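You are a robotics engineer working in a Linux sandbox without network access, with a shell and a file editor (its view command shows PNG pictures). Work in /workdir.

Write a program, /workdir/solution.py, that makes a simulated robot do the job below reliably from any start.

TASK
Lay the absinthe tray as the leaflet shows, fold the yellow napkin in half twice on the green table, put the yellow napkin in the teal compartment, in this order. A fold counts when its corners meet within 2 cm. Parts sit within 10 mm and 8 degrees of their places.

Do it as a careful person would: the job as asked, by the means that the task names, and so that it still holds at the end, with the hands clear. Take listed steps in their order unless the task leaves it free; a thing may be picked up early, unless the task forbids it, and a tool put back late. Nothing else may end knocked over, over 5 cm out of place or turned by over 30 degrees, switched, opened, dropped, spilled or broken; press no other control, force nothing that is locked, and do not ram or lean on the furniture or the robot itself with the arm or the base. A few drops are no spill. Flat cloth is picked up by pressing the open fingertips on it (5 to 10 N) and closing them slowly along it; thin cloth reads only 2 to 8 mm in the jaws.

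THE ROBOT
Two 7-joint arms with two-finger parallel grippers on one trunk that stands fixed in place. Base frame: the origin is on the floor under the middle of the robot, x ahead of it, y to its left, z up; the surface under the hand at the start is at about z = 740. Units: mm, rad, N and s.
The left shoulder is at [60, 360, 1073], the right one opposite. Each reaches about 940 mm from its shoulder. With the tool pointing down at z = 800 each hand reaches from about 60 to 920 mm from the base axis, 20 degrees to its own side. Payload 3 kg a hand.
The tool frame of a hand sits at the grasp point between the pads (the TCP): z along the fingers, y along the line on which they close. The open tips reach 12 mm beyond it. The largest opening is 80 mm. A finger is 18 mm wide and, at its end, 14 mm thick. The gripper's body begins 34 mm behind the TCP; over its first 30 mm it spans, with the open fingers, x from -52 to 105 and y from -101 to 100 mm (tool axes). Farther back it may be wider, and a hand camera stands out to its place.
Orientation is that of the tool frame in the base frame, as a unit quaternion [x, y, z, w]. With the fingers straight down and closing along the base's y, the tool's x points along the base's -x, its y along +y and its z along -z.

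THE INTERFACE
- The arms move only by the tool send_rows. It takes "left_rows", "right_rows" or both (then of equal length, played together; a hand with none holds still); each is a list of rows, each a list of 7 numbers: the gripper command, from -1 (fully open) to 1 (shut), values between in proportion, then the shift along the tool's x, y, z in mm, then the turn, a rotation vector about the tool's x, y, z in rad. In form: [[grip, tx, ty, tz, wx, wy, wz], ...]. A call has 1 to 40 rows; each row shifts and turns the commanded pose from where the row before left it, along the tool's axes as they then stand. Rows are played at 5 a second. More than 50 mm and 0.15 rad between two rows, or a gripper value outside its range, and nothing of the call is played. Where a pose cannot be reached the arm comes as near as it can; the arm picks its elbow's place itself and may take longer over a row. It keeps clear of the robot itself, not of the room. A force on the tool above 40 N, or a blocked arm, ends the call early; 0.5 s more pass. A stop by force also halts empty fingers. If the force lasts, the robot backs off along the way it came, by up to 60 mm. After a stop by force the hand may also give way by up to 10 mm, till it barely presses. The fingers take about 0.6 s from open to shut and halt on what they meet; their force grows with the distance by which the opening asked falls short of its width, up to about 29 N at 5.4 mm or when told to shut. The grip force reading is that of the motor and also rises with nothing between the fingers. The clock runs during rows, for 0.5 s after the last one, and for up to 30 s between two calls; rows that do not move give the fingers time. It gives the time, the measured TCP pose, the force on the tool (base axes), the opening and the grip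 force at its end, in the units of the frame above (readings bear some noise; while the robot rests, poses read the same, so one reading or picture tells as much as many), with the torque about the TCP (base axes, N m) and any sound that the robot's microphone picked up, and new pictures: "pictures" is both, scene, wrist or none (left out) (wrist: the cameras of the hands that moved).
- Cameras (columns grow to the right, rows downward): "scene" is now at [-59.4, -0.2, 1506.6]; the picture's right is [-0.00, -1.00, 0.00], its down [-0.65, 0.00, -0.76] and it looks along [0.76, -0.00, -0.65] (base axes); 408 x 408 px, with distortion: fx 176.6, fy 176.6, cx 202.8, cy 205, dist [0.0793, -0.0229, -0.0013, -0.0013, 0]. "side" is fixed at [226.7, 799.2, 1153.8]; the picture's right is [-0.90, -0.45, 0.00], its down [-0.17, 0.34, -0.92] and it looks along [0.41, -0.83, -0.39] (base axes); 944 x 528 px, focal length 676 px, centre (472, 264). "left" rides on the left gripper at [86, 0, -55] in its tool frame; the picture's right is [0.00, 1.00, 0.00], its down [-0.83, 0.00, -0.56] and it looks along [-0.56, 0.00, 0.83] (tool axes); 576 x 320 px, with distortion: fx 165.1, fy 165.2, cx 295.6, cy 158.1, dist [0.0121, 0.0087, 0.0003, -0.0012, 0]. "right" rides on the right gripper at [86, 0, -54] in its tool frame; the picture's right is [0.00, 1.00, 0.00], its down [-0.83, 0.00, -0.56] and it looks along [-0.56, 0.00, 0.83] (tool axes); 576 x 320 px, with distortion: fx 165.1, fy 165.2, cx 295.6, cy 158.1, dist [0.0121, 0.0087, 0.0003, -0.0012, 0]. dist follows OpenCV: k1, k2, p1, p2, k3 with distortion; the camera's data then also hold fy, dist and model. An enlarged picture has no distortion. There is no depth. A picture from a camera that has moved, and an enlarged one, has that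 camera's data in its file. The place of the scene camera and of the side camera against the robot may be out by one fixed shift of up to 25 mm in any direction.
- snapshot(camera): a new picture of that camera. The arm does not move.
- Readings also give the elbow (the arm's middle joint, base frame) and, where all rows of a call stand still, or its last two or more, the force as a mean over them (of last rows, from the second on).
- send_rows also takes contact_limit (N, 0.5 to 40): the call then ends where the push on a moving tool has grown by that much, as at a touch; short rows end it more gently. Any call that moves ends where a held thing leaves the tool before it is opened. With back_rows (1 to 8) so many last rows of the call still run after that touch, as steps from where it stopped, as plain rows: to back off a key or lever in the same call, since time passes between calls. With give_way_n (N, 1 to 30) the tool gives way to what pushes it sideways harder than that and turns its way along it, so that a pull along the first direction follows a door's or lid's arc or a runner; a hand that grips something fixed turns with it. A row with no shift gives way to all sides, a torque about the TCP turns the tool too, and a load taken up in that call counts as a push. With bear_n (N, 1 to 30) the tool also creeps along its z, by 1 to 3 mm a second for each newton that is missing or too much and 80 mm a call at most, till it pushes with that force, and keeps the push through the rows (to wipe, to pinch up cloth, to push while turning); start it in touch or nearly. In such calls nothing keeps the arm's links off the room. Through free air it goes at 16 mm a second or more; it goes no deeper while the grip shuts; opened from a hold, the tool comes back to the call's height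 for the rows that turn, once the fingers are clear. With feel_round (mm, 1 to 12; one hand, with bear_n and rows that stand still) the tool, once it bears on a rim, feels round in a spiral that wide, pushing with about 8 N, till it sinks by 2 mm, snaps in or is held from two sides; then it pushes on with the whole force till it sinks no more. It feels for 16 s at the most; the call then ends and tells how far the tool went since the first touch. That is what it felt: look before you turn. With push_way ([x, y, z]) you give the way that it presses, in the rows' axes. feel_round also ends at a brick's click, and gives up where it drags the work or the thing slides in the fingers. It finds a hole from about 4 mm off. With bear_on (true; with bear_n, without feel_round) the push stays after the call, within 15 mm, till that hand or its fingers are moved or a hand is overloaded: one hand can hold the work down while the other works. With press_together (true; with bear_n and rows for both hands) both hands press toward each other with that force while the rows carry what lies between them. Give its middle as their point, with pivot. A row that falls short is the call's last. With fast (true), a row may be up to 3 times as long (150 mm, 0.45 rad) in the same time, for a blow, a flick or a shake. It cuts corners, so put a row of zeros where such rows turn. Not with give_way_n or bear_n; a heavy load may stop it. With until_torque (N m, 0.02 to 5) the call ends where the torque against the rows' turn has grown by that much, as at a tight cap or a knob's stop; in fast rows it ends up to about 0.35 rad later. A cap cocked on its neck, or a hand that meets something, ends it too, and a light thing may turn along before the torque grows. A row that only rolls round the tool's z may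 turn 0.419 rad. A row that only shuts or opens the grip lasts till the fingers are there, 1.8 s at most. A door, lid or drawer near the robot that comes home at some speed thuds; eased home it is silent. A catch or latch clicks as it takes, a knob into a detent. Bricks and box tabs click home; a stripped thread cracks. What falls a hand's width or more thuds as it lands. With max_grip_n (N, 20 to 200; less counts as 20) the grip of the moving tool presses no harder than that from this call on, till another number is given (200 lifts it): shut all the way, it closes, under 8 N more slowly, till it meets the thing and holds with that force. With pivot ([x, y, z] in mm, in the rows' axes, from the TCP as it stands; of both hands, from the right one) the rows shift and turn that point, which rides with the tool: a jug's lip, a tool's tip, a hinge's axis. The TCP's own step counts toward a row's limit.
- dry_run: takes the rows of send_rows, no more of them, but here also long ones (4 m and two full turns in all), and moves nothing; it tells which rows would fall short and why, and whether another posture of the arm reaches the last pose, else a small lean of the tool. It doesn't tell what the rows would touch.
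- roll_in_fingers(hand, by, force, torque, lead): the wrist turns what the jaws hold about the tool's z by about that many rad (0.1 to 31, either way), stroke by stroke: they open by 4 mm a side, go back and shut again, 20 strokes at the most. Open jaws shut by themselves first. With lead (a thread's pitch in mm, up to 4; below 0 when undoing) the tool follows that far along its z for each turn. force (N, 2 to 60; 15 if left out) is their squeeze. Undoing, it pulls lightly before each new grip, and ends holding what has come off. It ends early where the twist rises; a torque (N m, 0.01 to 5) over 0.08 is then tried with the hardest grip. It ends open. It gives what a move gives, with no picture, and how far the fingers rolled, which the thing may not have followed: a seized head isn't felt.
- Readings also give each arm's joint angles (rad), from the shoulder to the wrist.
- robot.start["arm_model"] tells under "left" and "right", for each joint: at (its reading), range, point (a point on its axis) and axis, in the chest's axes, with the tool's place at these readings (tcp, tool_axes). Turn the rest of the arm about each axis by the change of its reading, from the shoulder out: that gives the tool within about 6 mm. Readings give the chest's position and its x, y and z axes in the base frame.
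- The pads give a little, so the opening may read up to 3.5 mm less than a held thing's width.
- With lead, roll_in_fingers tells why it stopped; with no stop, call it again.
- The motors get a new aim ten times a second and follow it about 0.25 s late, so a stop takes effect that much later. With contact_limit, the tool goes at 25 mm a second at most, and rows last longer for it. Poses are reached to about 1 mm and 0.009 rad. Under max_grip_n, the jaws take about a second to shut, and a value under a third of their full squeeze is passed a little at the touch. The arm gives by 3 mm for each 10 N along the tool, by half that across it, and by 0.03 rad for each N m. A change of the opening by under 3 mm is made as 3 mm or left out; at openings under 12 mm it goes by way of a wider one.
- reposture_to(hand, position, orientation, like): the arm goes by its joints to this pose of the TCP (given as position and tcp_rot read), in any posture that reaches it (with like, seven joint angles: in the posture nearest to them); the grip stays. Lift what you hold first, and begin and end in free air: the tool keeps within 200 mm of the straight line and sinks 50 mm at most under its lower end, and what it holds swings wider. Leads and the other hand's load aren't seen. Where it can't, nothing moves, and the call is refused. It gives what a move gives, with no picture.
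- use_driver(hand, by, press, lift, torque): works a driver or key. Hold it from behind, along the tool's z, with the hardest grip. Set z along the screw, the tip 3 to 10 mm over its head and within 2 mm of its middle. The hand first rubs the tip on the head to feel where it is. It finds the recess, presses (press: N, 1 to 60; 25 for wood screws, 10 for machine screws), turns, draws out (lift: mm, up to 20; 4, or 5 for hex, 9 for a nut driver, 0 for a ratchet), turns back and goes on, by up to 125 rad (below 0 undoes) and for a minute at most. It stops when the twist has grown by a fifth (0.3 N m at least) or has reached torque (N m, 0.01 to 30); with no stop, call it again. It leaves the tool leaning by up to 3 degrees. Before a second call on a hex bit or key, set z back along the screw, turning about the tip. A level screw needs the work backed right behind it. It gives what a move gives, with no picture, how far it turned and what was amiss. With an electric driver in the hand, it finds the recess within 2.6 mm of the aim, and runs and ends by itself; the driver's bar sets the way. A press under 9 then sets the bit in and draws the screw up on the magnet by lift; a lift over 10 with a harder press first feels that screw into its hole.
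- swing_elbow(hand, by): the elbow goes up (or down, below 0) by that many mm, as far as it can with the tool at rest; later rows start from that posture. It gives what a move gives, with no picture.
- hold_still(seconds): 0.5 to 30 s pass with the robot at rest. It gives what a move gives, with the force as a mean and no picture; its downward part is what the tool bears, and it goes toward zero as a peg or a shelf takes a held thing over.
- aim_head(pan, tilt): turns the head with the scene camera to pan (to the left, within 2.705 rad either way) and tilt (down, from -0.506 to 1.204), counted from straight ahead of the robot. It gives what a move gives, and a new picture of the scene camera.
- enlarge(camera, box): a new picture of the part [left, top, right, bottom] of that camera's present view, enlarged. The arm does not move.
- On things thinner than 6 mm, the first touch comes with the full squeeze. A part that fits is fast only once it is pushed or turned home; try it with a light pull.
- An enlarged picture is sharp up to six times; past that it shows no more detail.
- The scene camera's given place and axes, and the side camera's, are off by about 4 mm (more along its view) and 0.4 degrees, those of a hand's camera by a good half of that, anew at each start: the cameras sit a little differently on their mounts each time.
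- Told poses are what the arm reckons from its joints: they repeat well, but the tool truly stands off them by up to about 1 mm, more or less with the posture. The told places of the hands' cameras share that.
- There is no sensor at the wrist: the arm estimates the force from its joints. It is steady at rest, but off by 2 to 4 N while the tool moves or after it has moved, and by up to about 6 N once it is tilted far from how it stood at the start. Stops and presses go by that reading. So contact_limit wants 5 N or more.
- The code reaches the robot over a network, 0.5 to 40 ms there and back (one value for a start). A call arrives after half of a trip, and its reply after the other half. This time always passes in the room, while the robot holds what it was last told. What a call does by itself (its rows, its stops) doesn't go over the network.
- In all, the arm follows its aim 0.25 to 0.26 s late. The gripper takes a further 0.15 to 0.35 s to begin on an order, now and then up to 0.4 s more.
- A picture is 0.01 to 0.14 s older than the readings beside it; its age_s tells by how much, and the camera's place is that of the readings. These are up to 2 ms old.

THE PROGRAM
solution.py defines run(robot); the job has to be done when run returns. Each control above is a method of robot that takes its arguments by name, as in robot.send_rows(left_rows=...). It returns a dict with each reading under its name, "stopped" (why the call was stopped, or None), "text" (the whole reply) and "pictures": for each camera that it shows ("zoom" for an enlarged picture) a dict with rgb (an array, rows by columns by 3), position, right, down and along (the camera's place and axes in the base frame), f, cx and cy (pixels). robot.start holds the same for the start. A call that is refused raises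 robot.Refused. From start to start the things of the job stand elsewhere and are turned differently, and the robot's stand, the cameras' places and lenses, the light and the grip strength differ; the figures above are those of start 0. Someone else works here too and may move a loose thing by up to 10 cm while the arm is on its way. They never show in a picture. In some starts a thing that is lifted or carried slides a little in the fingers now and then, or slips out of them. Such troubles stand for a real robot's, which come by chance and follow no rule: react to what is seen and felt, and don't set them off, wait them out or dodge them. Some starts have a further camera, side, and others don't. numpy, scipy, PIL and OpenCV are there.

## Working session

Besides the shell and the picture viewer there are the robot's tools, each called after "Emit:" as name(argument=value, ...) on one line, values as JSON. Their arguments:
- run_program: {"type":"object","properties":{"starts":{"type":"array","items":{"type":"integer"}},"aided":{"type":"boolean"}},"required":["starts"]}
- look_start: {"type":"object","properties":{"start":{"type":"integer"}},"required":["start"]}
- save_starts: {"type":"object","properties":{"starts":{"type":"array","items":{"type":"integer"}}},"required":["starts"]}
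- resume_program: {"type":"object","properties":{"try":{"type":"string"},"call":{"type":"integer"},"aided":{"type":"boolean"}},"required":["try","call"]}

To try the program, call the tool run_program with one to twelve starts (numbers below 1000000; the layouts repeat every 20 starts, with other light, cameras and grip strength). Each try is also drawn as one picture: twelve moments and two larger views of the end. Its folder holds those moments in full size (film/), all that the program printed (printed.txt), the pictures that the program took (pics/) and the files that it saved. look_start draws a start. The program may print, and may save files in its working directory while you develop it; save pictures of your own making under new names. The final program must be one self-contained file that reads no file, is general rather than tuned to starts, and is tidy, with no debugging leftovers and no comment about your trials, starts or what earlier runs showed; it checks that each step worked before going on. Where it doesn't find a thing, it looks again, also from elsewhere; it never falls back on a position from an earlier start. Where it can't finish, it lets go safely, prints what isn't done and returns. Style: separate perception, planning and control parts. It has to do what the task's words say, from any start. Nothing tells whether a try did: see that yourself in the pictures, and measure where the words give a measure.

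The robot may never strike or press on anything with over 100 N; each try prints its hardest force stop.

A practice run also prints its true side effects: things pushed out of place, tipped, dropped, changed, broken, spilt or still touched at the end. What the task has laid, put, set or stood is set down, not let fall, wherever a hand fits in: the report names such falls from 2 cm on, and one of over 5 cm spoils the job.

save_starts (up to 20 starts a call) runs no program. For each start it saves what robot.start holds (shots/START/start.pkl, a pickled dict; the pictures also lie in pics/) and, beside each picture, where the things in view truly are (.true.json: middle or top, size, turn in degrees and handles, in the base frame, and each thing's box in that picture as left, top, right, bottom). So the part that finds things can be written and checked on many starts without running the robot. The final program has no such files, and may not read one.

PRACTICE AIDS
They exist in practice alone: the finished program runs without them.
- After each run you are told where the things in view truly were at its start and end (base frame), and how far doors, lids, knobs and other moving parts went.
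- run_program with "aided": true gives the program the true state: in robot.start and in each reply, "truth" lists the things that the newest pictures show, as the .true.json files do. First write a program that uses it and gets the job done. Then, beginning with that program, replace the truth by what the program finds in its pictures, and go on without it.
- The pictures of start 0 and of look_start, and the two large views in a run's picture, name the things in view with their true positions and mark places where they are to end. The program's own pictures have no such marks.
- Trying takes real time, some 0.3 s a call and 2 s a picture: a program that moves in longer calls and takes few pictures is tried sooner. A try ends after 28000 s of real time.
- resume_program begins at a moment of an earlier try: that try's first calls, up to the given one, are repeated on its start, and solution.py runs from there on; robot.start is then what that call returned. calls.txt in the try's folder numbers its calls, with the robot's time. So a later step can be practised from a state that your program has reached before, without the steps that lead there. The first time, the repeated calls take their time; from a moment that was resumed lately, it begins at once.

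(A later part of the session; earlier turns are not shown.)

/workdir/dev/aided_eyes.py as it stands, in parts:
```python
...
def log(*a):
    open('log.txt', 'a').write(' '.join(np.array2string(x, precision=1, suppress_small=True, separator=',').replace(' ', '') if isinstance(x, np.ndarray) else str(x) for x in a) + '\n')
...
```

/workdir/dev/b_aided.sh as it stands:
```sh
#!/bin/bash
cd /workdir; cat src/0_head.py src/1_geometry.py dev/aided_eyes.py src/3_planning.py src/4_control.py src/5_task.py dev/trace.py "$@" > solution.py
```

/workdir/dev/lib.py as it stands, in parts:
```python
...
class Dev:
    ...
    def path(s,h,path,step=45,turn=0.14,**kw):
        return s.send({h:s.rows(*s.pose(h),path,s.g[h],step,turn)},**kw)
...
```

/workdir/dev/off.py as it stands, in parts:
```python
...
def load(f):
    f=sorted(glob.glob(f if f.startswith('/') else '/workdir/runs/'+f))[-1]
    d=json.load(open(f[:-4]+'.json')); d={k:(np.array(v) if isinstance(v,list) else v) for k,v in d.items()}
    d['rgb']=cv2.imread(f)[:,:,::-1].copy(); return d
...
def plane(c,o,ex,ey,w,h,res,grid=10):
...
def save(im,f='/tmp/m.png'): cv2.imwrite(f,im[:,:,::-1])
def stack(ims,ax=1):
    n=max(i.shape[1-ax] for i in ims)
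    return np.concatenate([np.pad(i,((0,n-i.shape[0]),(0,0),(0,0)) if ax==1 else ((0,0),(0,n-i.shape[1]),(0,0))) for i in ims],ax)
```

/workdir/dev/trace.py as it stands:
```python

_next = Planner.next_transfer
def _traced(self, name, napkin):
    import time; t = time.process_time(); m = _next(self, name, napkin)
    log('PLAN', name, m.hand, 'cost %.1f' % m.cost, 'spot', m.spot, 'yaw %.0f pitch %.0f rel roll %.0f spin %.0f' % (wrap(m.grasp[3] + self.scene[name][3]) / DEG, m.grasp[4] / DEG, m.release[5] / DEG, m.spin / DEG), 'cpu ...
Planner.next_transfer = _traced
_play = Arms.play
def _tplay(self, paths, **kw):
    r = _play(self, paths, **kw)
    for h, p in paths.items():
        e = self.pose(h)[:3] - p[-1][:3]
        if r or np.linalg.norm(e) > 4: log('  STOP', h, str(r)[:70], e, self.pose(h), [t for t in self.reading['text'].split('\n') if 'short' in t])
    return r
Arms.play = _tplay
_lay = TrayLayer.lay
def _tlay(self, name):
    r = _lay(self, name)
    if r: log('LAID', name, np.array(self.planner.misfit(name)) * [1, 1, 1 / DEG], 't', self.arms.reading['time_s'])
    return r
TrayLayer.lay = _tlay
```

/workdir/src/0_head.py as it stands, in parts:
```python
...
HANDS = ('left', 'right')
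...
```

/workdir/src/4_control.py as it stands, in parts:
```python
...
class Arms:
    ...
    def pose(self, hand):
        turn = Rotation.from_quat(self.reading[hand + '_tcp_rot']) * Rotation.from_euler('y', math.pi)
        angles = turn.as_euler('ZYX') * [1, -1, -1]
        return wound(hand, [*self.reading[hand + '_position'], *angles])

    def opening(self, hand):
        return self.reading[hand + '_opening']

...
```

Emit:
run_program(starts=[0,1,2,5,11,12], aided=true)

```text
start 0: the program crashed; ended at 7 s after 11 calls; force stops 0; side effects: none; picture: runs/057_start0/film.png
truly, at the start (base frame, mm): walnut serving tray middle [602.0, -323.0, 751.0], turned -109.0 degrees; corked water carafe middle [806.0, 349.0, 794.0], turned 2.0 degrees; green-rimmed saucer middle [556.0, 222.0, 749.0], turned -172.0 degrees; absinthe glass middle [692.0, 263.0, 803.0], turned -173.0 degrees; slotted spoon middle [488.0, 363.0, 760.0], turned -179.0 degrees; sugar cube middle [726.0, 91.0, 748.0], turned 171.0 degrees; yellow napkin middle [566.0, 4.0, 740.0], its own corners [[403.0, 154.0, 741.0], [416.0, -148.0, 741.0], [720.0, -141.0, 741.0], [706.0, 162.0, 741.0]], 100% lying open; green table top [720.0, 0.0, 740.0], turned -90.0 degrees; teal compartment top [539.0, -302.0, 746.0], turned -109.0 degrees; spoon rest middle [507.0, 363.0, 749.0], turned -89.0 degrees; leaflet middle [916.0, 16.0, 873.0], turned -89.0 degrees
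truly, at the end (base frame, mm): walnut serving tray middle [602.0, -323.0, 751.0], turned -109.0 degrees; corked water carafe middle [806.0, 349.0, 794.0], turned 2.0 degrees; green-rimmed saucer middle [556.0, 222.0, 749.0], turned -172.0 degrees; absinthe glass middle [692.0, 263.0, 803.0], turned -173.0 degrees; slotted spoon middle [488.0, 363.0, 760.0], turned -179.0 degrees; sugar cube middle [726.0, 91.0, 748.0], turned 171.0 degrees; yellow napkin middle [566.0, 4.0, 740.0], its own corners [[403.0, 154.0, 741.0], [416.0, -148.0, 741.0], [720.0, -141.0, 741.0], [706.0, 162.0, 741.0]], 100% lying open; green table top [720.0, 0.0, 740.0], turned -90.0 degrees; teal compartment top [539.0, -302.0, 746.0], turned -109.0 degrees; spoon rest middle [507.0, 363.0, 749.0], turned -89.0 degrees; leaflet middle [916.0, 16.0, 873.0], turned -89.0 degrees
Traceback (most recent call last):
  File "solution.py", line 713, in run
    worker.survey()
    ~~~~~~~~~~~~~^^
  File "solution.py", line 593, in survey
    self.eyes.take_stock(views)
    ~~~~~~~~~~~~~~~~~~~~^^^^^^^
  File "solution.py", line 204, in take_stock
    s.shoot('scene', (120, 150, 290, 320), 'head')
    ~~~~~~~^^^^^^^^^^^^^^^^^^^^^^^^^^^^^^^^^^^^^^^
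  File "solution.py", line 188, in shoot
    pickle.dump(dict(pic=z, hand=hand, tag=tag, truth=dict(s.truth), seen=list(T), raw=r['truth'], pose=s.arms.pose(hand), opening=s.arms.opening(hand), scene={k: v.copy() for k, v in s.scene.items()}, **kw), open('v/%03d_%s.pkl' % (s.n, tag), 'wb')); s.n += 1
                                                                                                        ~~~~~~~~~~~^^^^^^
  File "solution.py", line 488, in pose
    turn = Rotation.from_quat(self.reading[hand + '_tcp_rot']) * Rotation.from_euler('y', math.pi)
                              ~~~~~~~~~~~~^^^^^^^^^^^^^^^^^^^
KeyError: 'scene_tcp_rot'

start 1: the program crashed; ended at 6 s after 11 calls; force stops 0; side effects: none; picture: runs/057_start1/film.png
truly, at the start (base frame, mm): walnut serving tray middle [505.0, -369.0, 751.0], turned -168.0 degrees; corked water carafe middle [699.0, 450.0, 794.0], turned -124.0 degrees; green-rimmed saucer middle [469.0, 252.0, 749.0], turned -116.0 degrees; absinthe glass middle [608.0, 263.0, 803.0], turned -152.0 degrees; slotted spoon middle [464.0, 412.0, 760.0], turned 166.0 degrees; sugar cube middle [714.0, 240.0, 748.0], turned 143.0 degrees; yellow napkin middle [516.0, 4.0, 740.0], its own corners [[353.0, 154.0, 741.0], [366.0, -148.0, 741.0], [670.0, -141.0, 741.0], [656.0, 162.0, 741.0]], 100% lying open; green table top [670.0, 0.0, 740.0], turned -90.0 degrees; teal compartment top [491.0, -305.0, 746.0], turned -168.0 degrees; spoon rest middle [482.0, 408.0, 749.0], turned -104.0 degrees; leaflet middle [811.0, -128.0, 873.0], turned -93.0 degrees
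truly, at the end (base frame, mm): walnut serving tray middle [505.0, -369.0, 751.0], turned -168.0 degrees; corked water carafe middle [699.0, 450.0, 794.0], turned -124.0 degrees; green-rimmed saucer middle [469.0, 252.0, 749.0], turned -116.0 degrees; absinthe glass middle [608.0, 263.0, 803.0], turned -152.0 degrees; slotted spoon middle [464.0, 412.0, 760.0], turned 166.0 degrees; sugar cube middle [714.0, 240.0, 748.0], turned 143.0 degrees; yellow napkin middle [516.0, 4.0, 740.0], its own corners [[353.0, 154.0, 741.0], [366.0, -148.0, 741.0], [670.0, -141.0, 741.0], [656.0, 162.0, 741.0]], 100% lying open; green table top [670.0, 0.0, 740.0], turned -90.0 degrees; teal compartment top [491.0, -305.0, 746.0], turned -168.0 degrees; leaflet middle [811.0, -128.0, 873.0], turned -93.0 degrees; spoon rest middle [482.0, 408.0, 749.0], turned -104.0 degrees
Traceback (most recent call last):
  File "solution.py", line 713, in run
    worker.survey()
    ~~~~~~~~~~~~~^^
  File "solution.py", line 593, in survey
    self.eyes.take_stock(views)
    ~~~~~~~~~~~~~~~~~~~~^^^^^^^
  File "solution.py", line 204, in take_stock
    s.shoot('scene', (120, 150, 290, 320), 'head')
    ~~~~~~~^^^^^^^^^^^^^^^^^^^^^^^^^^^^^^^^^^^^^^^
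  File "solution.py", line 188, in shoot
    pickle.dump(dict(pic=z, hand=hand, tag=tag, truth=dict(s.truth), seen=list(T), raw=r['truth'], pose=s.arms.pose(hand), opening=s.arms.opening(hand), scene={k: v.copy() for k, v in s.scene.items()}, **kw), open('v/%03d_%s.pkl' % (s.n, tag), 'wb')); s.n += 1
                                                                                                        ~~~~~~~~~~~^^^^^^
  File "solution.py", line 488, in pose
    turn = Rotation.from_quat(self.reading[hand + '_tcp_rot']) * Rotation.from_euler('y', math.pi)
                              ~~~~~~~~~~~~^^^^^^^^^^^^^^^^^^^
KeyError: 'scene_tcp_rot'

start 2: the program crashed; ended at 6 s after 11 calls; force stops 0; side effects: none; picture: runs/057_start2/film.png
truly, at the start (base frame, mm): walnut serving tray middle [623.0, -251.0, 751.0], turned 97.0 degrees; corked water carafe middle [813.0, 105.0, 794.0], turned 175.0 degrees; green-rimmed saucer middle [558.0, 295.0, 749.0], turned -115.0 degrees; absinthe glass middle [852.0, 414.0, 803.0], turned -180.0 degrees; slotted spoon middle [596.0, 458.0, 760.0], turned 175.0 degrees; sugar cube middle [695.0, 297.0, 748.0], turned 4.0 degrees; yellow napkin middle [616.0, 54.0, 740.0], its own corners [[453.0, 204.0, 741.0], [466.0, -98.0, 741.0], [770.0, -91.0, 741.0], [756.0, 212.0, 741.0]], 100% lying open; green table top [770.0, 50.0, 740.0], turned -90.0 degrees; teal compartment top [689.0, -243.0, 746.0], turned 97.0 degrees; spoon rest middle [615.0, 456.0, 749.0], turned -95.0 degrees
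truly, at the end (base frame, mm): walnut serving tray middle [623.0, -251.0, 751.0], turned 97.0 degrees; corked water carafe middle [813.0, 105.0, 794.0], turned 175.0 degrees; green-rimmed saucer middle [558.0, 295.0, 749.0], turned -115.0 degrees; absinthe glass middle [852.0, 414.0, 803.0], turned -180.0 degrees; slotted spoon middle [596.0, 458.0, 760.0], turned 175.0 degrees; sugar cube middle [695.0, 297.0, 748.0], turned 4.0 degrees; yellow napkin middle [616.0, 54.0, 740.0], its own corners [[453.0, 204.0, 741.0], [466.0, -98.0, 741.0], [770.0, -91.0, 741.0], [756.0, 212.0, 741.0]], 100% lying open; green table top [770.0, 50.0, 740.0], turned -90.0 degrees; teal compartment top [689.0, -243.0, 746.0], turned 97.0 degrees; spoon rest middle [615.0, 456.0, 749.0], turned -95.0 degrees; leaflet middle [973.0, 94.0, 873.0], turned -86.0 degrees
Traceback (most recent call last):
  File "solution.py", line 713, in run
    worker.survey()
    ~~~~~~~~~~~~~^^
  File "solution.py", line 593, in survey
    self.eyes.take_stock(views)
    ~~~~~~~~~~~~~~~~~~~~^^^^^^^
  File "solution.py", line 204, in take_stock
    s.shoot('scene', (120, 150, 290, 320), 'head')
    ~~~~~~~^^^^^^^^^^^^^^^^^^^^^^^^^^^^^^^^^^^^^^^
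  File "solution.py", line 188, in shoot
    pickle.dump(dict(pic=z, hand=hand, tag=tag, truth=dict(s.truth), seen=list(T), raw=r['truth'], pose=s.arms.pose(hand), opening=s.arms.opening(hand), scene={k: v.copy() for k, v in s.scene.items()}, **kw), open('v/%03d_%s.pkl' % (s.n, tag), 'wb')); s.n += 1
                                                                                                        ~~~~~~~~~~~^^^^^^
  File "solution.py", line 488, in pose
    turn = Rotation.from_quat(self.reading[hand + '_tcp_rot']) * Rotation.from_euler('y', math.pi)
                              ~~~~~~~~~~~~^^^^^^^^^^^^^^^^^^^
KeyError: 'scene_tcp_rot'

start 5: the program crashed; ended at 7 s after 11 calls; force stops 0; side effects: none; picture: runs/057_start5/film.png
truly, at the start (base frame, mm): walnut serving tray middle [605.0, -377.0, 751.0], turned -17.0 degrees; corked water carafe middle [696.0, 284.0, 794.0], turned -79.0 degrees; green-rimmed saucer middle [504.0, 263.0, 749.0], turned -80.0 degrees; absinthe glass middle [517.0, 469.0, 803.0], turned -133.0 degrees; slotted spoon middle [601.0, 375.0, 760.0], turned 180.0 degrees; sugar cube middle [718.0, 183.0, 748.0], turned 168.0 degrees; yellow napkin middle [650.0, 3.0, 740.0], its own corners [[483.0, 149.0, 741.0], [504.0, -153.0, 741.0], [808.0, -137.0, 741.0], [786.0, 165.0, 741.0]], 100% lying open; green table top [770.0, 0.0, 740.0], turned -90.0 degrees; teal compartment top [586.0, -440.0, 746.0], turned -17.0 degrees; spoon rest middle [620.0, 375.0, 749.0], turned -90.0 degrees
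truly, at the end (base frame, mm): walnut serving tray middle [605.0, -377.0, 751.0], turned -17.0 degrees; corked water carafe middle [696.0, 284.0, 794.0], turned -79.0 degrees; green-rimmed saucer middle [504.0, 263.0, 749.0], turned -80.0 degrees; absinthe glass middle [517.0, 469.0, 803.0], turned -133.0 degrees; slotted spoon middle [601.0, 375.0, 760.0], turned 180.0 degrees; sugar cube middle [718.0, 183.0, 748.0], turned 168.0 degrees; yellow napkin middle [650.0, 3.0, 740.0], its own corners [[483.0, 149.0, 741.0], [504.0, -153.0, 741.0], [808.0, -137.0, 741.0], [786.0, 165.0, 741.0]], 100% lying open; green table top [770.0, 0.0, 740.0], turned -90.0 degrees; teal compartment top [586.0, -440.0, 746.0], turned -17.0 degrees; spoon rest middle [620.0, 375.0, 749.0], turned -90.0 degrees; leaflet middle [938.0, -10.0, 873.0], turned -84.0 degrees
Traceback (most recent call last):
  File "solution.py", line 713, in run
    worker.survey()
    ~~~~~~~~~~~~~^^
  File "solution.py", line 593, in survey
    self.eyes.take_stock(views)
    ~~~~~~~~~~~~~~~~~~~~^^^^^^^
  File "solution.py", line 204, in take_stock
    s.shoot('scene', (120, 150, 290, 320), 'head')
    ~~~~~~~^^^^^^^^^^^^^^^^^^^^^^^^^^^^^^^^^^^^^^^
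  File "solution.py", line 188, in shoot
    pickle.dump(dict(pic=z, hand=hand, tag=tag, truth=dict(s.truth), seen=list(T), raw=r['truth'], pose=s.arms.pose(hand), opening=s.arms.opening(hand), scene={k: v.copy() for k, v in s.scene.items()}, **kw), open('v/%03d_%s.pkl' % (s.n, tag), 'wb')); s.n += 1
                                                                                                        ~~~~~~~~~~~^^^^^^
  File "solution.py", line 488, in pose
    turn = Rotation.from_quat(self.reading[hand + '_tcp_rot']) * Rotation.from_euler('y', math.pi)
                              ~~~~~~~~~~~~^^^^^^^^^^^^^^^^^^^
KeyError: 'scene_tcp_rot'

start 11: the program crashed; ended at 7 s after 11 calls; force stops 0; side effects: none; picture: runs/057_start11/film.png
truly, at the start (base frame, mm): walnut serving tray middle [773.0, -477.0, 751.0], turned -77.0 degrees; corked water carafe middle [876.0, 352.0, 794.0], turned -53.0 degrees; green-rimmed saucer middle [600.0, 179.0, 749.0], turned -96.0 degrees; absinthe glass middle [862.0, 211.0, 803.0], turned 103.0 degrees; slotted spoon middle [656.0, 335.0, 760.0], turned -159.0 degrees; sugar cube middle [871.0, -65.0, 748.0], turned -76.0 degrees; yellow napkin middle [666.0, -46.0, 740.0], its own corners [[503.0, 104.0, 741.0], [516.0, -198.0, 741.0], [820.0, -191.0, 741.0], [806.0, 112.0, 741.0]], 100% lying open; green table top [820.0, -50.0, 740.0], turned -90.0 degrees; teal compartment top [709.0, -491.0, 746.0], turned -77.0 degrees; spoon rest middle [674.0, 342.0, 749.0], turned -69.0 degrees
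truly, at the end (base frame, mm): walnut serving tray middle [773.0, -477.0, 751.0], turned -77.0 degrees; corked water carafe middle [876.0, 352.0, 794.0], turned -53.0 degrees; green-rimmed saucer middle [600.0, 179.0, 749.0], turned -96.0 degrees; absinthe glass middle [862.0, 211.0, 803.0], turned 103.0 degrees; slotted spoon middle [656.0, 335.0, 760.0], turned -159.0 degrees; sugar cube middle [871.0, -65.0, 748.0], turned -76.0 degrees; yellow napkin middle [666.0, -46.0, 740.0], its own corners [[503.0, 104.0, 741.0], [516.0, -198.0, 741.0], [820.0, -191.0, 741.0], [806.0, 112.0, 741.0]], 100% lying open; green table top [820.0, -50.0, 740.0], turned -90.0 degrees; teal compartment top [709.0, -491.0, 746.0], turned -77.0 degrees; spoon rest middle [674.0, 342.0, 749.0], turned -69.0 degrees; leaflet middle [1019.0, -74.0, 873.0], turned -83.0 degrees
Traceback (most recent call last):
  File "solution.py", line 713, in run
    worker.survey()
    ~~~~~~~~~~~~~^^
  File "solution.py", line 593, in survey
    self.eyes.take_stock(views)
    ~~~~~~~~~~~~~~~~~~~~^^^^^^^
  File "solution.py", line 204, in take_stock
    s.shoot('scene', (120, 150, 290, 320), 'head')
    ~~~~~~~^^^^^^^^^^^^^^^^^^^^^^^^^^^^^^^^^^^^^^^
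  File "solution.py", line 188, in shoot
    pickle.dump(dict(pic=z, hand=hand, tag=tag, truth=dict(s.truth), seen=list(T), raw=r['truth'], pose=s.arms.pose(hand), opening=s.arms.opening(hand), scene={k: v.copy() for k, v in s.scene.items()}, **kw), open('v/%03d_%s.pkl' % (s.n, tag), 'wb')); s.n += 1
                                                                                                        ~~~~~~~~~~~^^^^^^
  File "solution.py", line 488, in pose
    turn = Rotation.from_quat(self.reading[hand + '_tcp_rot']) * Rotation.from_euler('y', math.pi)
                              ~~~~~~~~~~~~^^^^^^^^^^^^^^^^^^^
KeyError: 'scene_tcp_rot'

start 12: the program crashed; ended at 7 s after 11 calls; force stops 0; side effects: none; picture: runs/057_start12/film.png
truly, at the start (base frame, mm): walnut serving tray middle [486.0, -429.0, 751.0], turned 130.0 degrees; corked water carafe middle [352.0, 402.0, 794.0], turned -109.0 degrees; green-rimmed saucer middle [345.0, 202.0, 749.0], turned -92.0 degrees; absinthe glass middle [468.0, 235.0, 803.0], turned 92.0 degrees; slotted spoon middle [536.0, 337.0, 760.0], turned 177.0 degrees; sugar cube middle [481.0, 42.0, 749.0], turned -70.0 degrees; yellow napkin middle [466.0, -46.0, 740.0], its own corners [[303.0, 104.0, 741.0], [316.0, -198.0, 741.0], [620.0, -191.0, 741.0], [606.0, 112.0, 741.0]], 100% lying open; green table top [620.0, -50.0, 740.0], turned -90.0 degrees; teal compartment top [536.0, -387.0, 746.0], turned 130.0 degrees; leaflet middle [779.0, 69.0, 873.0], turned -85.0 degrees; spoon rest middle [555.0, 336.0, 749.0], turned -93.0 degrees
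truly, at the end (base frame, mm): walnut serving tray middle [486.0, -429.0, 751.0], turned 130.0 degrees; corked water carafe middle [352.0, 402.0, 794.0], turned -109.0 degrees; green-rimmed saucer middle [345.0, 202.0, 749.0], turned -92.0 degrees; absinthe glass middle [468.0, 235.0, 803.0], turned 92.0 degrees; slotted spoon middle [536.0, 337.0, 760.0], turned 177.0 degrees; sugar cube middle [481.0, 42.0, 749.0], turned -70.0 degrees; yellow napkin middle [466.0, -46.0, 740.0], its own corners [[303.0, 104.0, 741.0], [316.0, -198.0, 741.0], [620.0, -191.0, 741.0], [606.0, 112.0, 741.0]], 100% lying open; green table top [620.0, -50.0, 740.0], turned -90.0 degrees; teal compartment top [536.0, -387.0, 746.0], turned 130.0 degrees; leaflet middle [779.0, 69.0, 873.0], turned -85.0 degrees; spoon rest middle [555.0, 336.0, 749.0], turned -93.0 degrees
Traceback (most recent call last):
  File "solution.py", line 713, in run
    worker.survey()
    ~~~~~~~~~~~~~^^
  File "solution.py", line 593, in survey
    self.eyes.take_stock(views)
    ~~~~~~~~~~~~~~~~~~~~^^^^^^^
  File "solution.py", line 204, in take_stock
    s.shoot('scene', (120, 150, 290, 320), 'head')
    ~~~~~~~^^^^^^^^^^^^^^^^^^^^^^^^^^^^^^^^^^^^^^^
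  File "solution.py", line 188, in shoot
    pickle.dump(dict(pic=z, hand=hand, tag=tag, truth=dict(s.truth), seen=list(T), raw=r['truth'], pose=s.arms.pose(hand), opening=s.arms.opening(hand), scene={k: v.copy() for k, v in s.scene.items()}, **kw), open('v/%03d_%s.pkl' % (s.n, tag), 'wb')); s.n += 1
                                                                                                        ~~~~~~~~~~~^^^^^^
  File "solution.py", line 488, in pose
    turn = Rotation.from_quat(self.reading[hand + '_tcp_rot']) * Rotation.from_euler('y', math.pi)
                              ~~~~~~~~~~~~^^^^^^^^^^^^^^^^^^^
KeyError: 'scene_tcp_rot'
```

```bash
cd /workdir; python - <<'E'
p='dev/aided_eyes.py'; s=open(p).read()
s=s.replace("pose=s.arms.pose(hand), opening=s.arms.opening(hand)","pose=s.arms.pose(hand) if hand in HANDS else None, opening=s.arms.opening(hand) if hand in HANDS else None")
open(p,'w').write(s)
open('dev/trace.py','a').write('''
_run = run
def run(robot):
    import traceback
    try: _run(robot)
    except Exception: log(traceback.format_exc()); print('EXC')
''')
E
dev/b_aided.sh
```

```text
(no output)
```

Emit:
run_program(starts=[0], aided=true)

```text
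start 0: the program ran to its end; ended at 272 s after 168 calls; force stops 0; side effects: none; picture: runs/058_start0/film.png
truly, at the start (base frame, mm): walnut serving tray middle [602.0, -323.0, 751.0], turned -109.0 degrees; corked water carafe middle [806.0, 349.0, 794.0], turned 2.0 degrees; green-rimmed saucer middle [556.0, 222.0, 749.0], turned -172.0 degrees; absinthe glass middle [692.0, 263.0, 803.0], turned -173.0 degrees; slotted spoon middle [488.0, 363.0, 760.0], turned -179.0 degrees; sugar cube middle [726.0, 91.0, 748.0], turned 171.0 degrees; yellow napkin middle [566.0, 4.0, 740.0], its own corners [[403.0, 154.0, 741.0], [416.0, -148.0, 741.0], [720.0, -141.0, 741.0], [706.0, 162.0, 741.0]], 100% lying open; green table top [720.0, 0.0, 740.0], turned -90.0 degrees; teal compartment top [539.0, -302.0, 746.0], turned -109.0 degrees; spoon rest middle [507.0, 363.0, 749.0], turned -89.0 degrees; leaflet middle [916.0, 16.0, 873.0], turned -89.0 degrees
truly, at the end (base frame, mm): walnut serving tray middle [602.0, -323.0, 751.0], turned -109.0 degrees; corked water carafe middle [683.0, -414.0, 800.0], turned -94.0 degrees; green-rimmed saucer middle [715.0, -319.0, 755.0], turned 100.0 degrees; absinthe glass middle [715.0, -320.0, 814.0], turned 131.0 degrees; slotted spoon middle [724.0, -297.0, 880.0], turned 71.0 degrees; sugar cube middle [715.0, -322.0, 888.0], turned -109.0 degrees; yellow napkin middle [566.0, 4.0, 740.0], its own corners [[403.0, 154.0, 741.0], [416.0, -148.0, 741.0], [720.0, -141.0, 741.0], [706.0, 162.0, 741.0]], 100% lying open; green table top [720.0, 0.0, 740.0], turned -90.0 degrees; teal compartment top [539.0, -302.0, 746.0], turned -109.0 degrees; spoon rest middle [507.0, 363.0, 749.0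], turned -89.0 degrees; leaflet middle [916.0, 16.0, 873.0], turned -89.0 degrees
the saucer is not laid: stopped in row 4 (right hand): the held thing left the tool; the commanded pose is now the measured one; looking again
```

```bash
cd /workdir; cat runs/058_start0/log.txt | cut -c1-250
```

```text
PLAN carafe left cost 0.1 spot [672.,-60.,741.,-1.9] yaw -13 pitch 0 rel roll 0 spin 30 cpu 0.3
find left carafe 300 [806.,349.,740.,0.] d [0.,0.,0.,0.] tilt 0
find left carafe 150 [806.,349.,740.,0.] d [0.,0.,0.,0.] tilt 0
  held carafe lifted [0.,0.,37.4] yaw 15 tilt 0 foot 770.0 open 27.0 z 861.4 F [-0.4, -0.9, -3.2]
  held carafe hover [0.1,-0.4,37.6] yaw 16 tilt 0 foot 776.0 open 27.0 z 867.6 F [-1.0, 0.1, -2.6]
  held carafe down [0.,0.2,37.7] yaw 15 tilt 0 foot 742.0 open 27.0 z 833.7 F [0.0, -0.4, -1.6]
find left carafe 200 [671.,-59.,740.,-1.4] d [-1.,1.,-1.,0.] tilt 0
PLAN carafe right cost 0.0 spot None yaw 71 pitch 0 rel roll 0 spin 150 cpu 0.1
find right carafe 300 [671.,-59.,740.,-1.4] d [0.,0.,0.,0.] tilt 0
find right carafe 150 [671.,-59.,740.,-1.4] d [0.,0.,0.,0.] tilt 0
  held carafe lifted [-0.2,-0.7,36.6] yaw -134 tilt 0 foot 770.0 open 27.4 z 861.6 F [-0.2, 1.8, -3.9]
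  held carafe hover [0.2,-1.3,37.4] yaw -135 tilt 0 foot 780.0 open 27.4 z 871.4 F [-1.2, 2.3, -2.1]
  held carafe down [0.1,-0.5,37.5] yaw -135 tilt 0 foot 746.0 open 27.4 z 837.5 F [0.2, 2.5, -1.5]
find right carafe 200 [683.,-414.,746.,0.7] d [0.8,0.1,0.5,0.] tilt 0
LAID carafe [0.8,0.5,0.] t 75.1
PLAN saucer right cost 6.3 spot None yaw 98 pitch 0 rel roll 36 spin 120 cpu 0.1
find right saucer 300 [556.,222.,740.,-3.] d [0.,0.,0.,0.] tilt 0
find right saucer 150 [556.,222.,740.,-3.] d [0.,0.,0.,0.] tilt 0
  STOP right stopped in row 4 (right hand): the force on the tool changed by as muc [-0.6,-0.1,1.8] [503.4,214.6,762.9,1.7,-0.,0.4] []
  STOP right stopped in row 4 (right hand): the held thing left the tool; the comma [-1.2,0.2,-31.8] [503.3,214.6,800.6,1.7,-0.,0.4] []
PLAN saucer right cost 6.3 spot None yaw 97 pitch 0 rel roll 36 spin 120 cpu 0.1
find right saucer 300 [557.,222.,740.,-3.] d [0.,0.,0.,0.] tilt 0
find right saucer 150 [557.,222.,740.,-3.] d [0.,0.,0.,0.] tilt 0
  STOP right stopped in row 4 (right hand): the force on the tool changed by as muc [0.9,-0.,1.7] [505.8,215.6,762.8,1.7,0.,0.4] []
  held saucer lifted [1.3,-28.7,52.8] yaw 89 tilt 29 foot 760.0 open 4.1 z 833.2 F [0.9, 1.0, -1.5]
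  held saucer hover [0.3,-28.2,53.4] yaw 89 tilt 16 foot 776.0 open 4.1 z 826.6 F [0.8, 3.8, -0.4]
  held saucer down [0.,-28.5,54.1] yaw 89 tilt 16 foot 741.0 open 4.1 z 790.8 F [-0.6, 2.0, 1.8]
find right saucer 200 [715.,-319.,746.,0.2] d [-0.3,-0.9,0.5,0.] tilt 0
LAID saucer [0.9,0.5,0.] t 139.2
PLAN glass left cost 0.0 spot [502.,210.,740.,-1.9] yaw -53 pitch 0 rel roll 0 spin 45 cpu 0.3
find left glass 300 [692.,263.,740.,-3.] d [0.,0.,0.,0.] tilt 0
find left glass 150 [736.,305.,740.,-3.] d [44.,42.,0.,0.] tilt 0
PLAN glass left cost 0.0 spot [502.,210.,740.,-1.9] yaw -53 pitch 0 rel roll 0 spin 45 cpu 0.4
find left glass 300 [753.,320.,740.,-3.] d [17.,15.,0.,0.] tilt 0
PLAN glass left cost 0.0 spot [502.,210.,740.,-1.9] yaw -53 pitch 0 rel roll 0 spin 45 cpu 0.3
find left glass 300 [753.,320.,740.,-3.] d [0.,0.,0.,0.] tilt 0
find left glass 150 [753.,320.,740.,-3.] d [0.,0.,0.,0.] tilt 0
  held glass lifted [0.6,0.8,54.6] yaw -120 tilt 0 foot 770.0 open 72.5 z 888.6 F [-1.5, 0.1, -3.1]
  held glass hover [1.,0.8,54.5] yaw -120 tilt 1 foot 774.0 open 72.5 z 892.5 F [0.6, 0.0, -2.0]
  held glass down [0.5,0.4,54.2] yaw -120 tilt 0 foot 740.0 open 72.5 z 858.2 F [-0.5, 0.6, -0.6]
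find left glass 200 [502.,210.,740.,-1.1] d [0.,0.,0.,0.] tilt 0
PLAN glass right cost 0.0 spot None yaw 101 pitch 0 rel roll 0 spin 165 cpu 0.0
find right glass 300 [502.,210.,740.,-1.1] d [0.,0.,0.,0.] tilt 0
find right glass 150 [502.,210.,740.,-1.1] d [0.,0.,0.,0.] tilt 0
  held glass lifted [-0.1,-0.9,55.4] yaw 75 tilt 0 foot 769.0 open 70.3 z 888.4 F [0.6, 1.5, -2.8]
  held glass hover [-0.1,-0.2,55.8] yaw 76 tilt 1 foot 782.0 open 70.3 z 901.8 F [-0.8, 3.0, -3.1]
  STOP right stopped in row 8 (right hand): the force on the tool changed by as muc [-0.7,0.7,3.] [714.3,-318.3,870.,1.,0.,-0.] []
  STOP right stopped in row 2 (right hand): the force on the tool changed by as muc [1.,0.2,2.8] [716.,-318.8,869.8,1.,-0.,0.] []
  held glass down [0.8,-0.3,55.8] yaw 75 tilt 0 foot 751.0 open 70.3 z 869.8 F [-0.2, 1.9, 0.5]
find right glass 200 [715.,-320.,751.,1.] d [0.,-1.,2.,0.] tilt 0
LAID glass [1.,2.,0.] t 217.2
PLAN spoon right cost 4.9 spot None yaw -179 pitch -20 rel roll 0 spin 0 cpu 0.0
find right spoon 300 [488.,363.,758.,0.] d [0.,0.,0.,0.] tilt 0
find right spoon 150 [488.,363.,758.,0.] d [0.,0.,0.,0.] tilt 0
  held spoon lifted [38.,0.2,20.9] yaw 0 tilt 0 foot 787.0 open 9.2 z 795.7 F [-0.3, 1.4, -1.6]
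  held spoon hover [38.6,-0.8,20.9] yaw 0 tilt 0 foot 914.0 open 9.2 z 923.4 F [-0.2, 2.9, 0.3]
  held spoon down [38.3,-1.,21.2] yaw -0 tilt 0 foot 878.0 open 9.2 z 886.8 F [-0.2, 2.9, 1.5]
find right spoon 200 [724.,-297.,878.,-1.9] d [1.,-0.3,0.,0.] tilt 0
LAID spoon [1.,0.,0.] t 246.1
PLAN cube right cost 4.7 spot None yaw -9 pitch 10 rel roll 0 spin 180 cpu 0.0
find right cube 300 [726.,91.,740.,3.] d [0.,0.,0.,0.] tilt 0
find right cube 150 [726.,91.,740.,3.] d [0.,0.,0.,0.] tilt 0
  held cube lifted [0.7,-1.,8.4] yaw 180 tilt 0 foot 770.0 open 15.2 z 786.4 F [0.2, 1.5, -0.3]
  held cube hover [2.5,-0.3,8.9] yaw -179 tilt 1 foot 915.0 open 15.2 z 932.2 F [0.9, 2.1, -0.5]
  held cube down [2.8,-0.2,8.5] yaw -180 tilt 0 foot 880.0 open 15.2 z 896.9 F [0.5, 1.7, 1.9]
find right cube 200 [715.,-322.,880.,1.2] d [0.,-2.,-0.5,0.] tilt 0
LAID cube [2.,0.5,0.] t 272.1
```

```bash
cd /workdir; cat > /tmp/a.py <<'E'
import sys; sys.path.insert(0,'/workdir/dev')
from off import *
ims=[]
for d in sorted(glob.glob('runs/055_*')):
    L=json.load(open(d+'/log.json')); fs=sorted(glob.glob(d+'/pics/*_zoom.png'))
    print(d[9:],[(e['tag'],e['S']) for e in L if e['tag'] in('f1','hang0','lay','free','str','push','clamp','down','in')])
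    row=[]
    for i in (6,8):
        c=load('/workdir/'+fs[i]); im=plane(c,[500,-70,742],[0,-1,0],[-1,0,0],260,200,1,0); row.append(im)
    ims.append(stack(row))
save(stack([stack(ims[i:i+3]) for i in range(0,12,3)],0))
E
python /tmp/a.py; for r in 04*; do :; done; grep -l "lay6\|lay5" runs/*/solution.py | head -0; for d in runs/0[345]*; do [ -f $d/log.json ] && python - $d <<'E'
import json,sys
L=json.load(open(sys.argv[1]+'/log.json')); l=[(e['tag'][3:],round(e['S'])) for e in L if e['tag'].startswith('lay') or e['tag']=='free']
if len(l)>3 and sys.argv[1]>'runs/044': print(sys.argv[1][5:],l)
E
done 2>/dev/null | head -40
```

```text
start104 [('f1', 306.5), ('hang0', 17.3), ('lay', 16.8), ('free', 17.6), ('push', 16.2), ('clamp', 15.1), ('down', 16.1), ('in', 26.4)]
start124 [('f1', 305.6), ('hang0', 20.2), ('lay', 14.3), ('free', 13.3), ('str', 14.6), ('push', 13.6), ('clamp', 19.0), ('down', 18.5), ('in', 14.5)]
start144 [('f1', 305.8), ('hang0', 17.1), ('lay', 15.7), ('free', 18.1), ('push', 17.2), ('clamp', 21.8), ('down', 23.2), ('in', 20.1)]
start164 [('f1', 307.1), ('hang0', 15.0), ('lay', 12.7), ('free', 12.7), ('push', 12.4), ('clamp', 15.0), ('down', 15.6), ('in', 14.5)]
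start184 [('f1', 307.1), ('hang0', 17.1), ('lay', 10.2), ('free', 11.2), ('str', 10.2), ('push', 11.1), ('clamp', 11.2), ('down', 12.2), ('in', 12.4)]
start204 [('f1', 307.7), ('hang0', 17.5), ('lay', 10.0), ('free', 10.5), ('str', 10.5), ('push', 10.2), ('clamp', 22.5), ('down', 22.4), ('in', 13.9)]
start224 [('f1', 307.1), ('hang0', 16.3), ('lay', 15.8), ('free', 16.9), ('push', 16.6), ('clamp', 21.0), ('down', 21.2), ('in', 20.7)]
start24 [('f1', 307.8), ('hang0', 17.1), ('lay', 14.0), ('free', 14.0), ('str', 14.0), ('push', 13.5), ('clamp', 15.2), ('down', 15.8), ('in', 15.3)]
start4 [('f1', 305.7), ('hang0', 19.1), ('lay', 16.2), ('free', 16.2), ('push', 16.6), ('clamp', 27.1), ('down', 28.5), ('in', 18.9)]
start44 [('f1', 305.7), ('hang0', 34.2), ('lay', 44.0), ('free', 44.9), ('str', 45.3), ('push', 44.4), ('clamp', 45.5), ('down', 39.9), ('in', 42.2)]
start64 [('f1', 306.4), ('hang0', 19.6), ('lay', 17.0), ('free', 17.0), ('str', 17.1), ('push', 17.1), ('clamp', 24.7), ('down', 25.7), ('in', 21.6)]
start84 [('f1', 306.4), ('hang0', 16.6), ('lay', 15.3), ('free', 15.3), ('push', 15.2), ('clamp', 15.3), ('down', 15.6), ('in', 16.4)]
045_start1 [('B', 18), ('C', 21), ('D', 10), ('E', 17), ('F', 11), ('A', 9), ('e', 11)]
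045_start10 [('C', 21), ('D', 23), ('E', 20), ('F', 20), ('A', 21), ('B', 23), ('e', 22)]
045_start104 [('D', 16), ('E', 13), ('F', 14), ('A', 14), ('B', 14), ('C', 15), ('e', 14)]
045_start19 [('E', 33), ('F', 22), ('A', 27), ('B', 23), ('C', 22), ('D', 23), ('e', 23)]
045_start24 [('F', 14), ('A', 15), ('B', 25), ('C', 22), ('D', 16), ('E', 23), ('e', 23)]
045_start3 [('B', 18), ('C', 23), ('D', 19), ('E', 32), ('F', 18), ('A', 37), ('e', 39)]
045_start39 [('C', 12), ('D', 12), ('E', 15), ('F', 18), ('A', 34), ('B', 25), ('e', 25)]
045_start4 [('E', 14), ('F', 17), ('A', 22), ('B', 20), ('C', 18), ('D', 15), ('e', 15)]
045_start44 [('D', 17), ('E', 30), ('F', 14), ('A', 10), ('B', 10), ('C', 10), ('e', 9)]
045_start59 [('A', 14), ('B', 16), ('C', 23), ('D', 15), ('E', 33), ('F', 25), ('e', 24)]
045_start64 [('A', 12), ('B', 16), ('C', 17), ('D', 18), ('E', 34), ('F', 20), ('e', 19)]
045_start84 [('F', 27), ('A', 20), ('B', 18), ('C', 14), ('D', 16), ('E', 14), ('e', 15)]
049_start104 [('0_60', 12), ('1_60', 10), ('2_60', 8), ('e', 9)]
049_start119 [('0_60', 16), ('1_60', 16), ('2_60', 16), ('e', 16)]
049_start19 [('0_110', 15), ('1_0', 19), ('2_0', 18), ('e', 17)]
049_start24 [('0_60', 13), ('1_60', 17), ('2_60', 16), ('e', 17)]
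049_start39 [('0_60', 31), ('1_60', 26), ('2_60', 26), ('e', 30)]
049_start4 [('0_80', 12), ('1_0', 22), ('2_0', 19), ('e', 19)]
049_start44 [('0_110', 21), ('1_0', 16), ('2_0', 17), ('e', 17)]
049_start59 [('0_110', 15), ('1_0', 17), ('2_0', 14), ('e', 14)]
049_start64 [('0_110', 16), ('1_0', 10), ('2_0', 10), ('e', 9)]
049_start79 [('0_80', 15), ('1_0', 17), ('2_0', 15), ('e', 15)]
049_start84 [('0_80', 25), ('1_0', 16), ('2_0', 16), ('e', 16)]
049_start99 [('0_80', 9), ('1_0', 18), ('2_0', 19), ('e', 18)]
```

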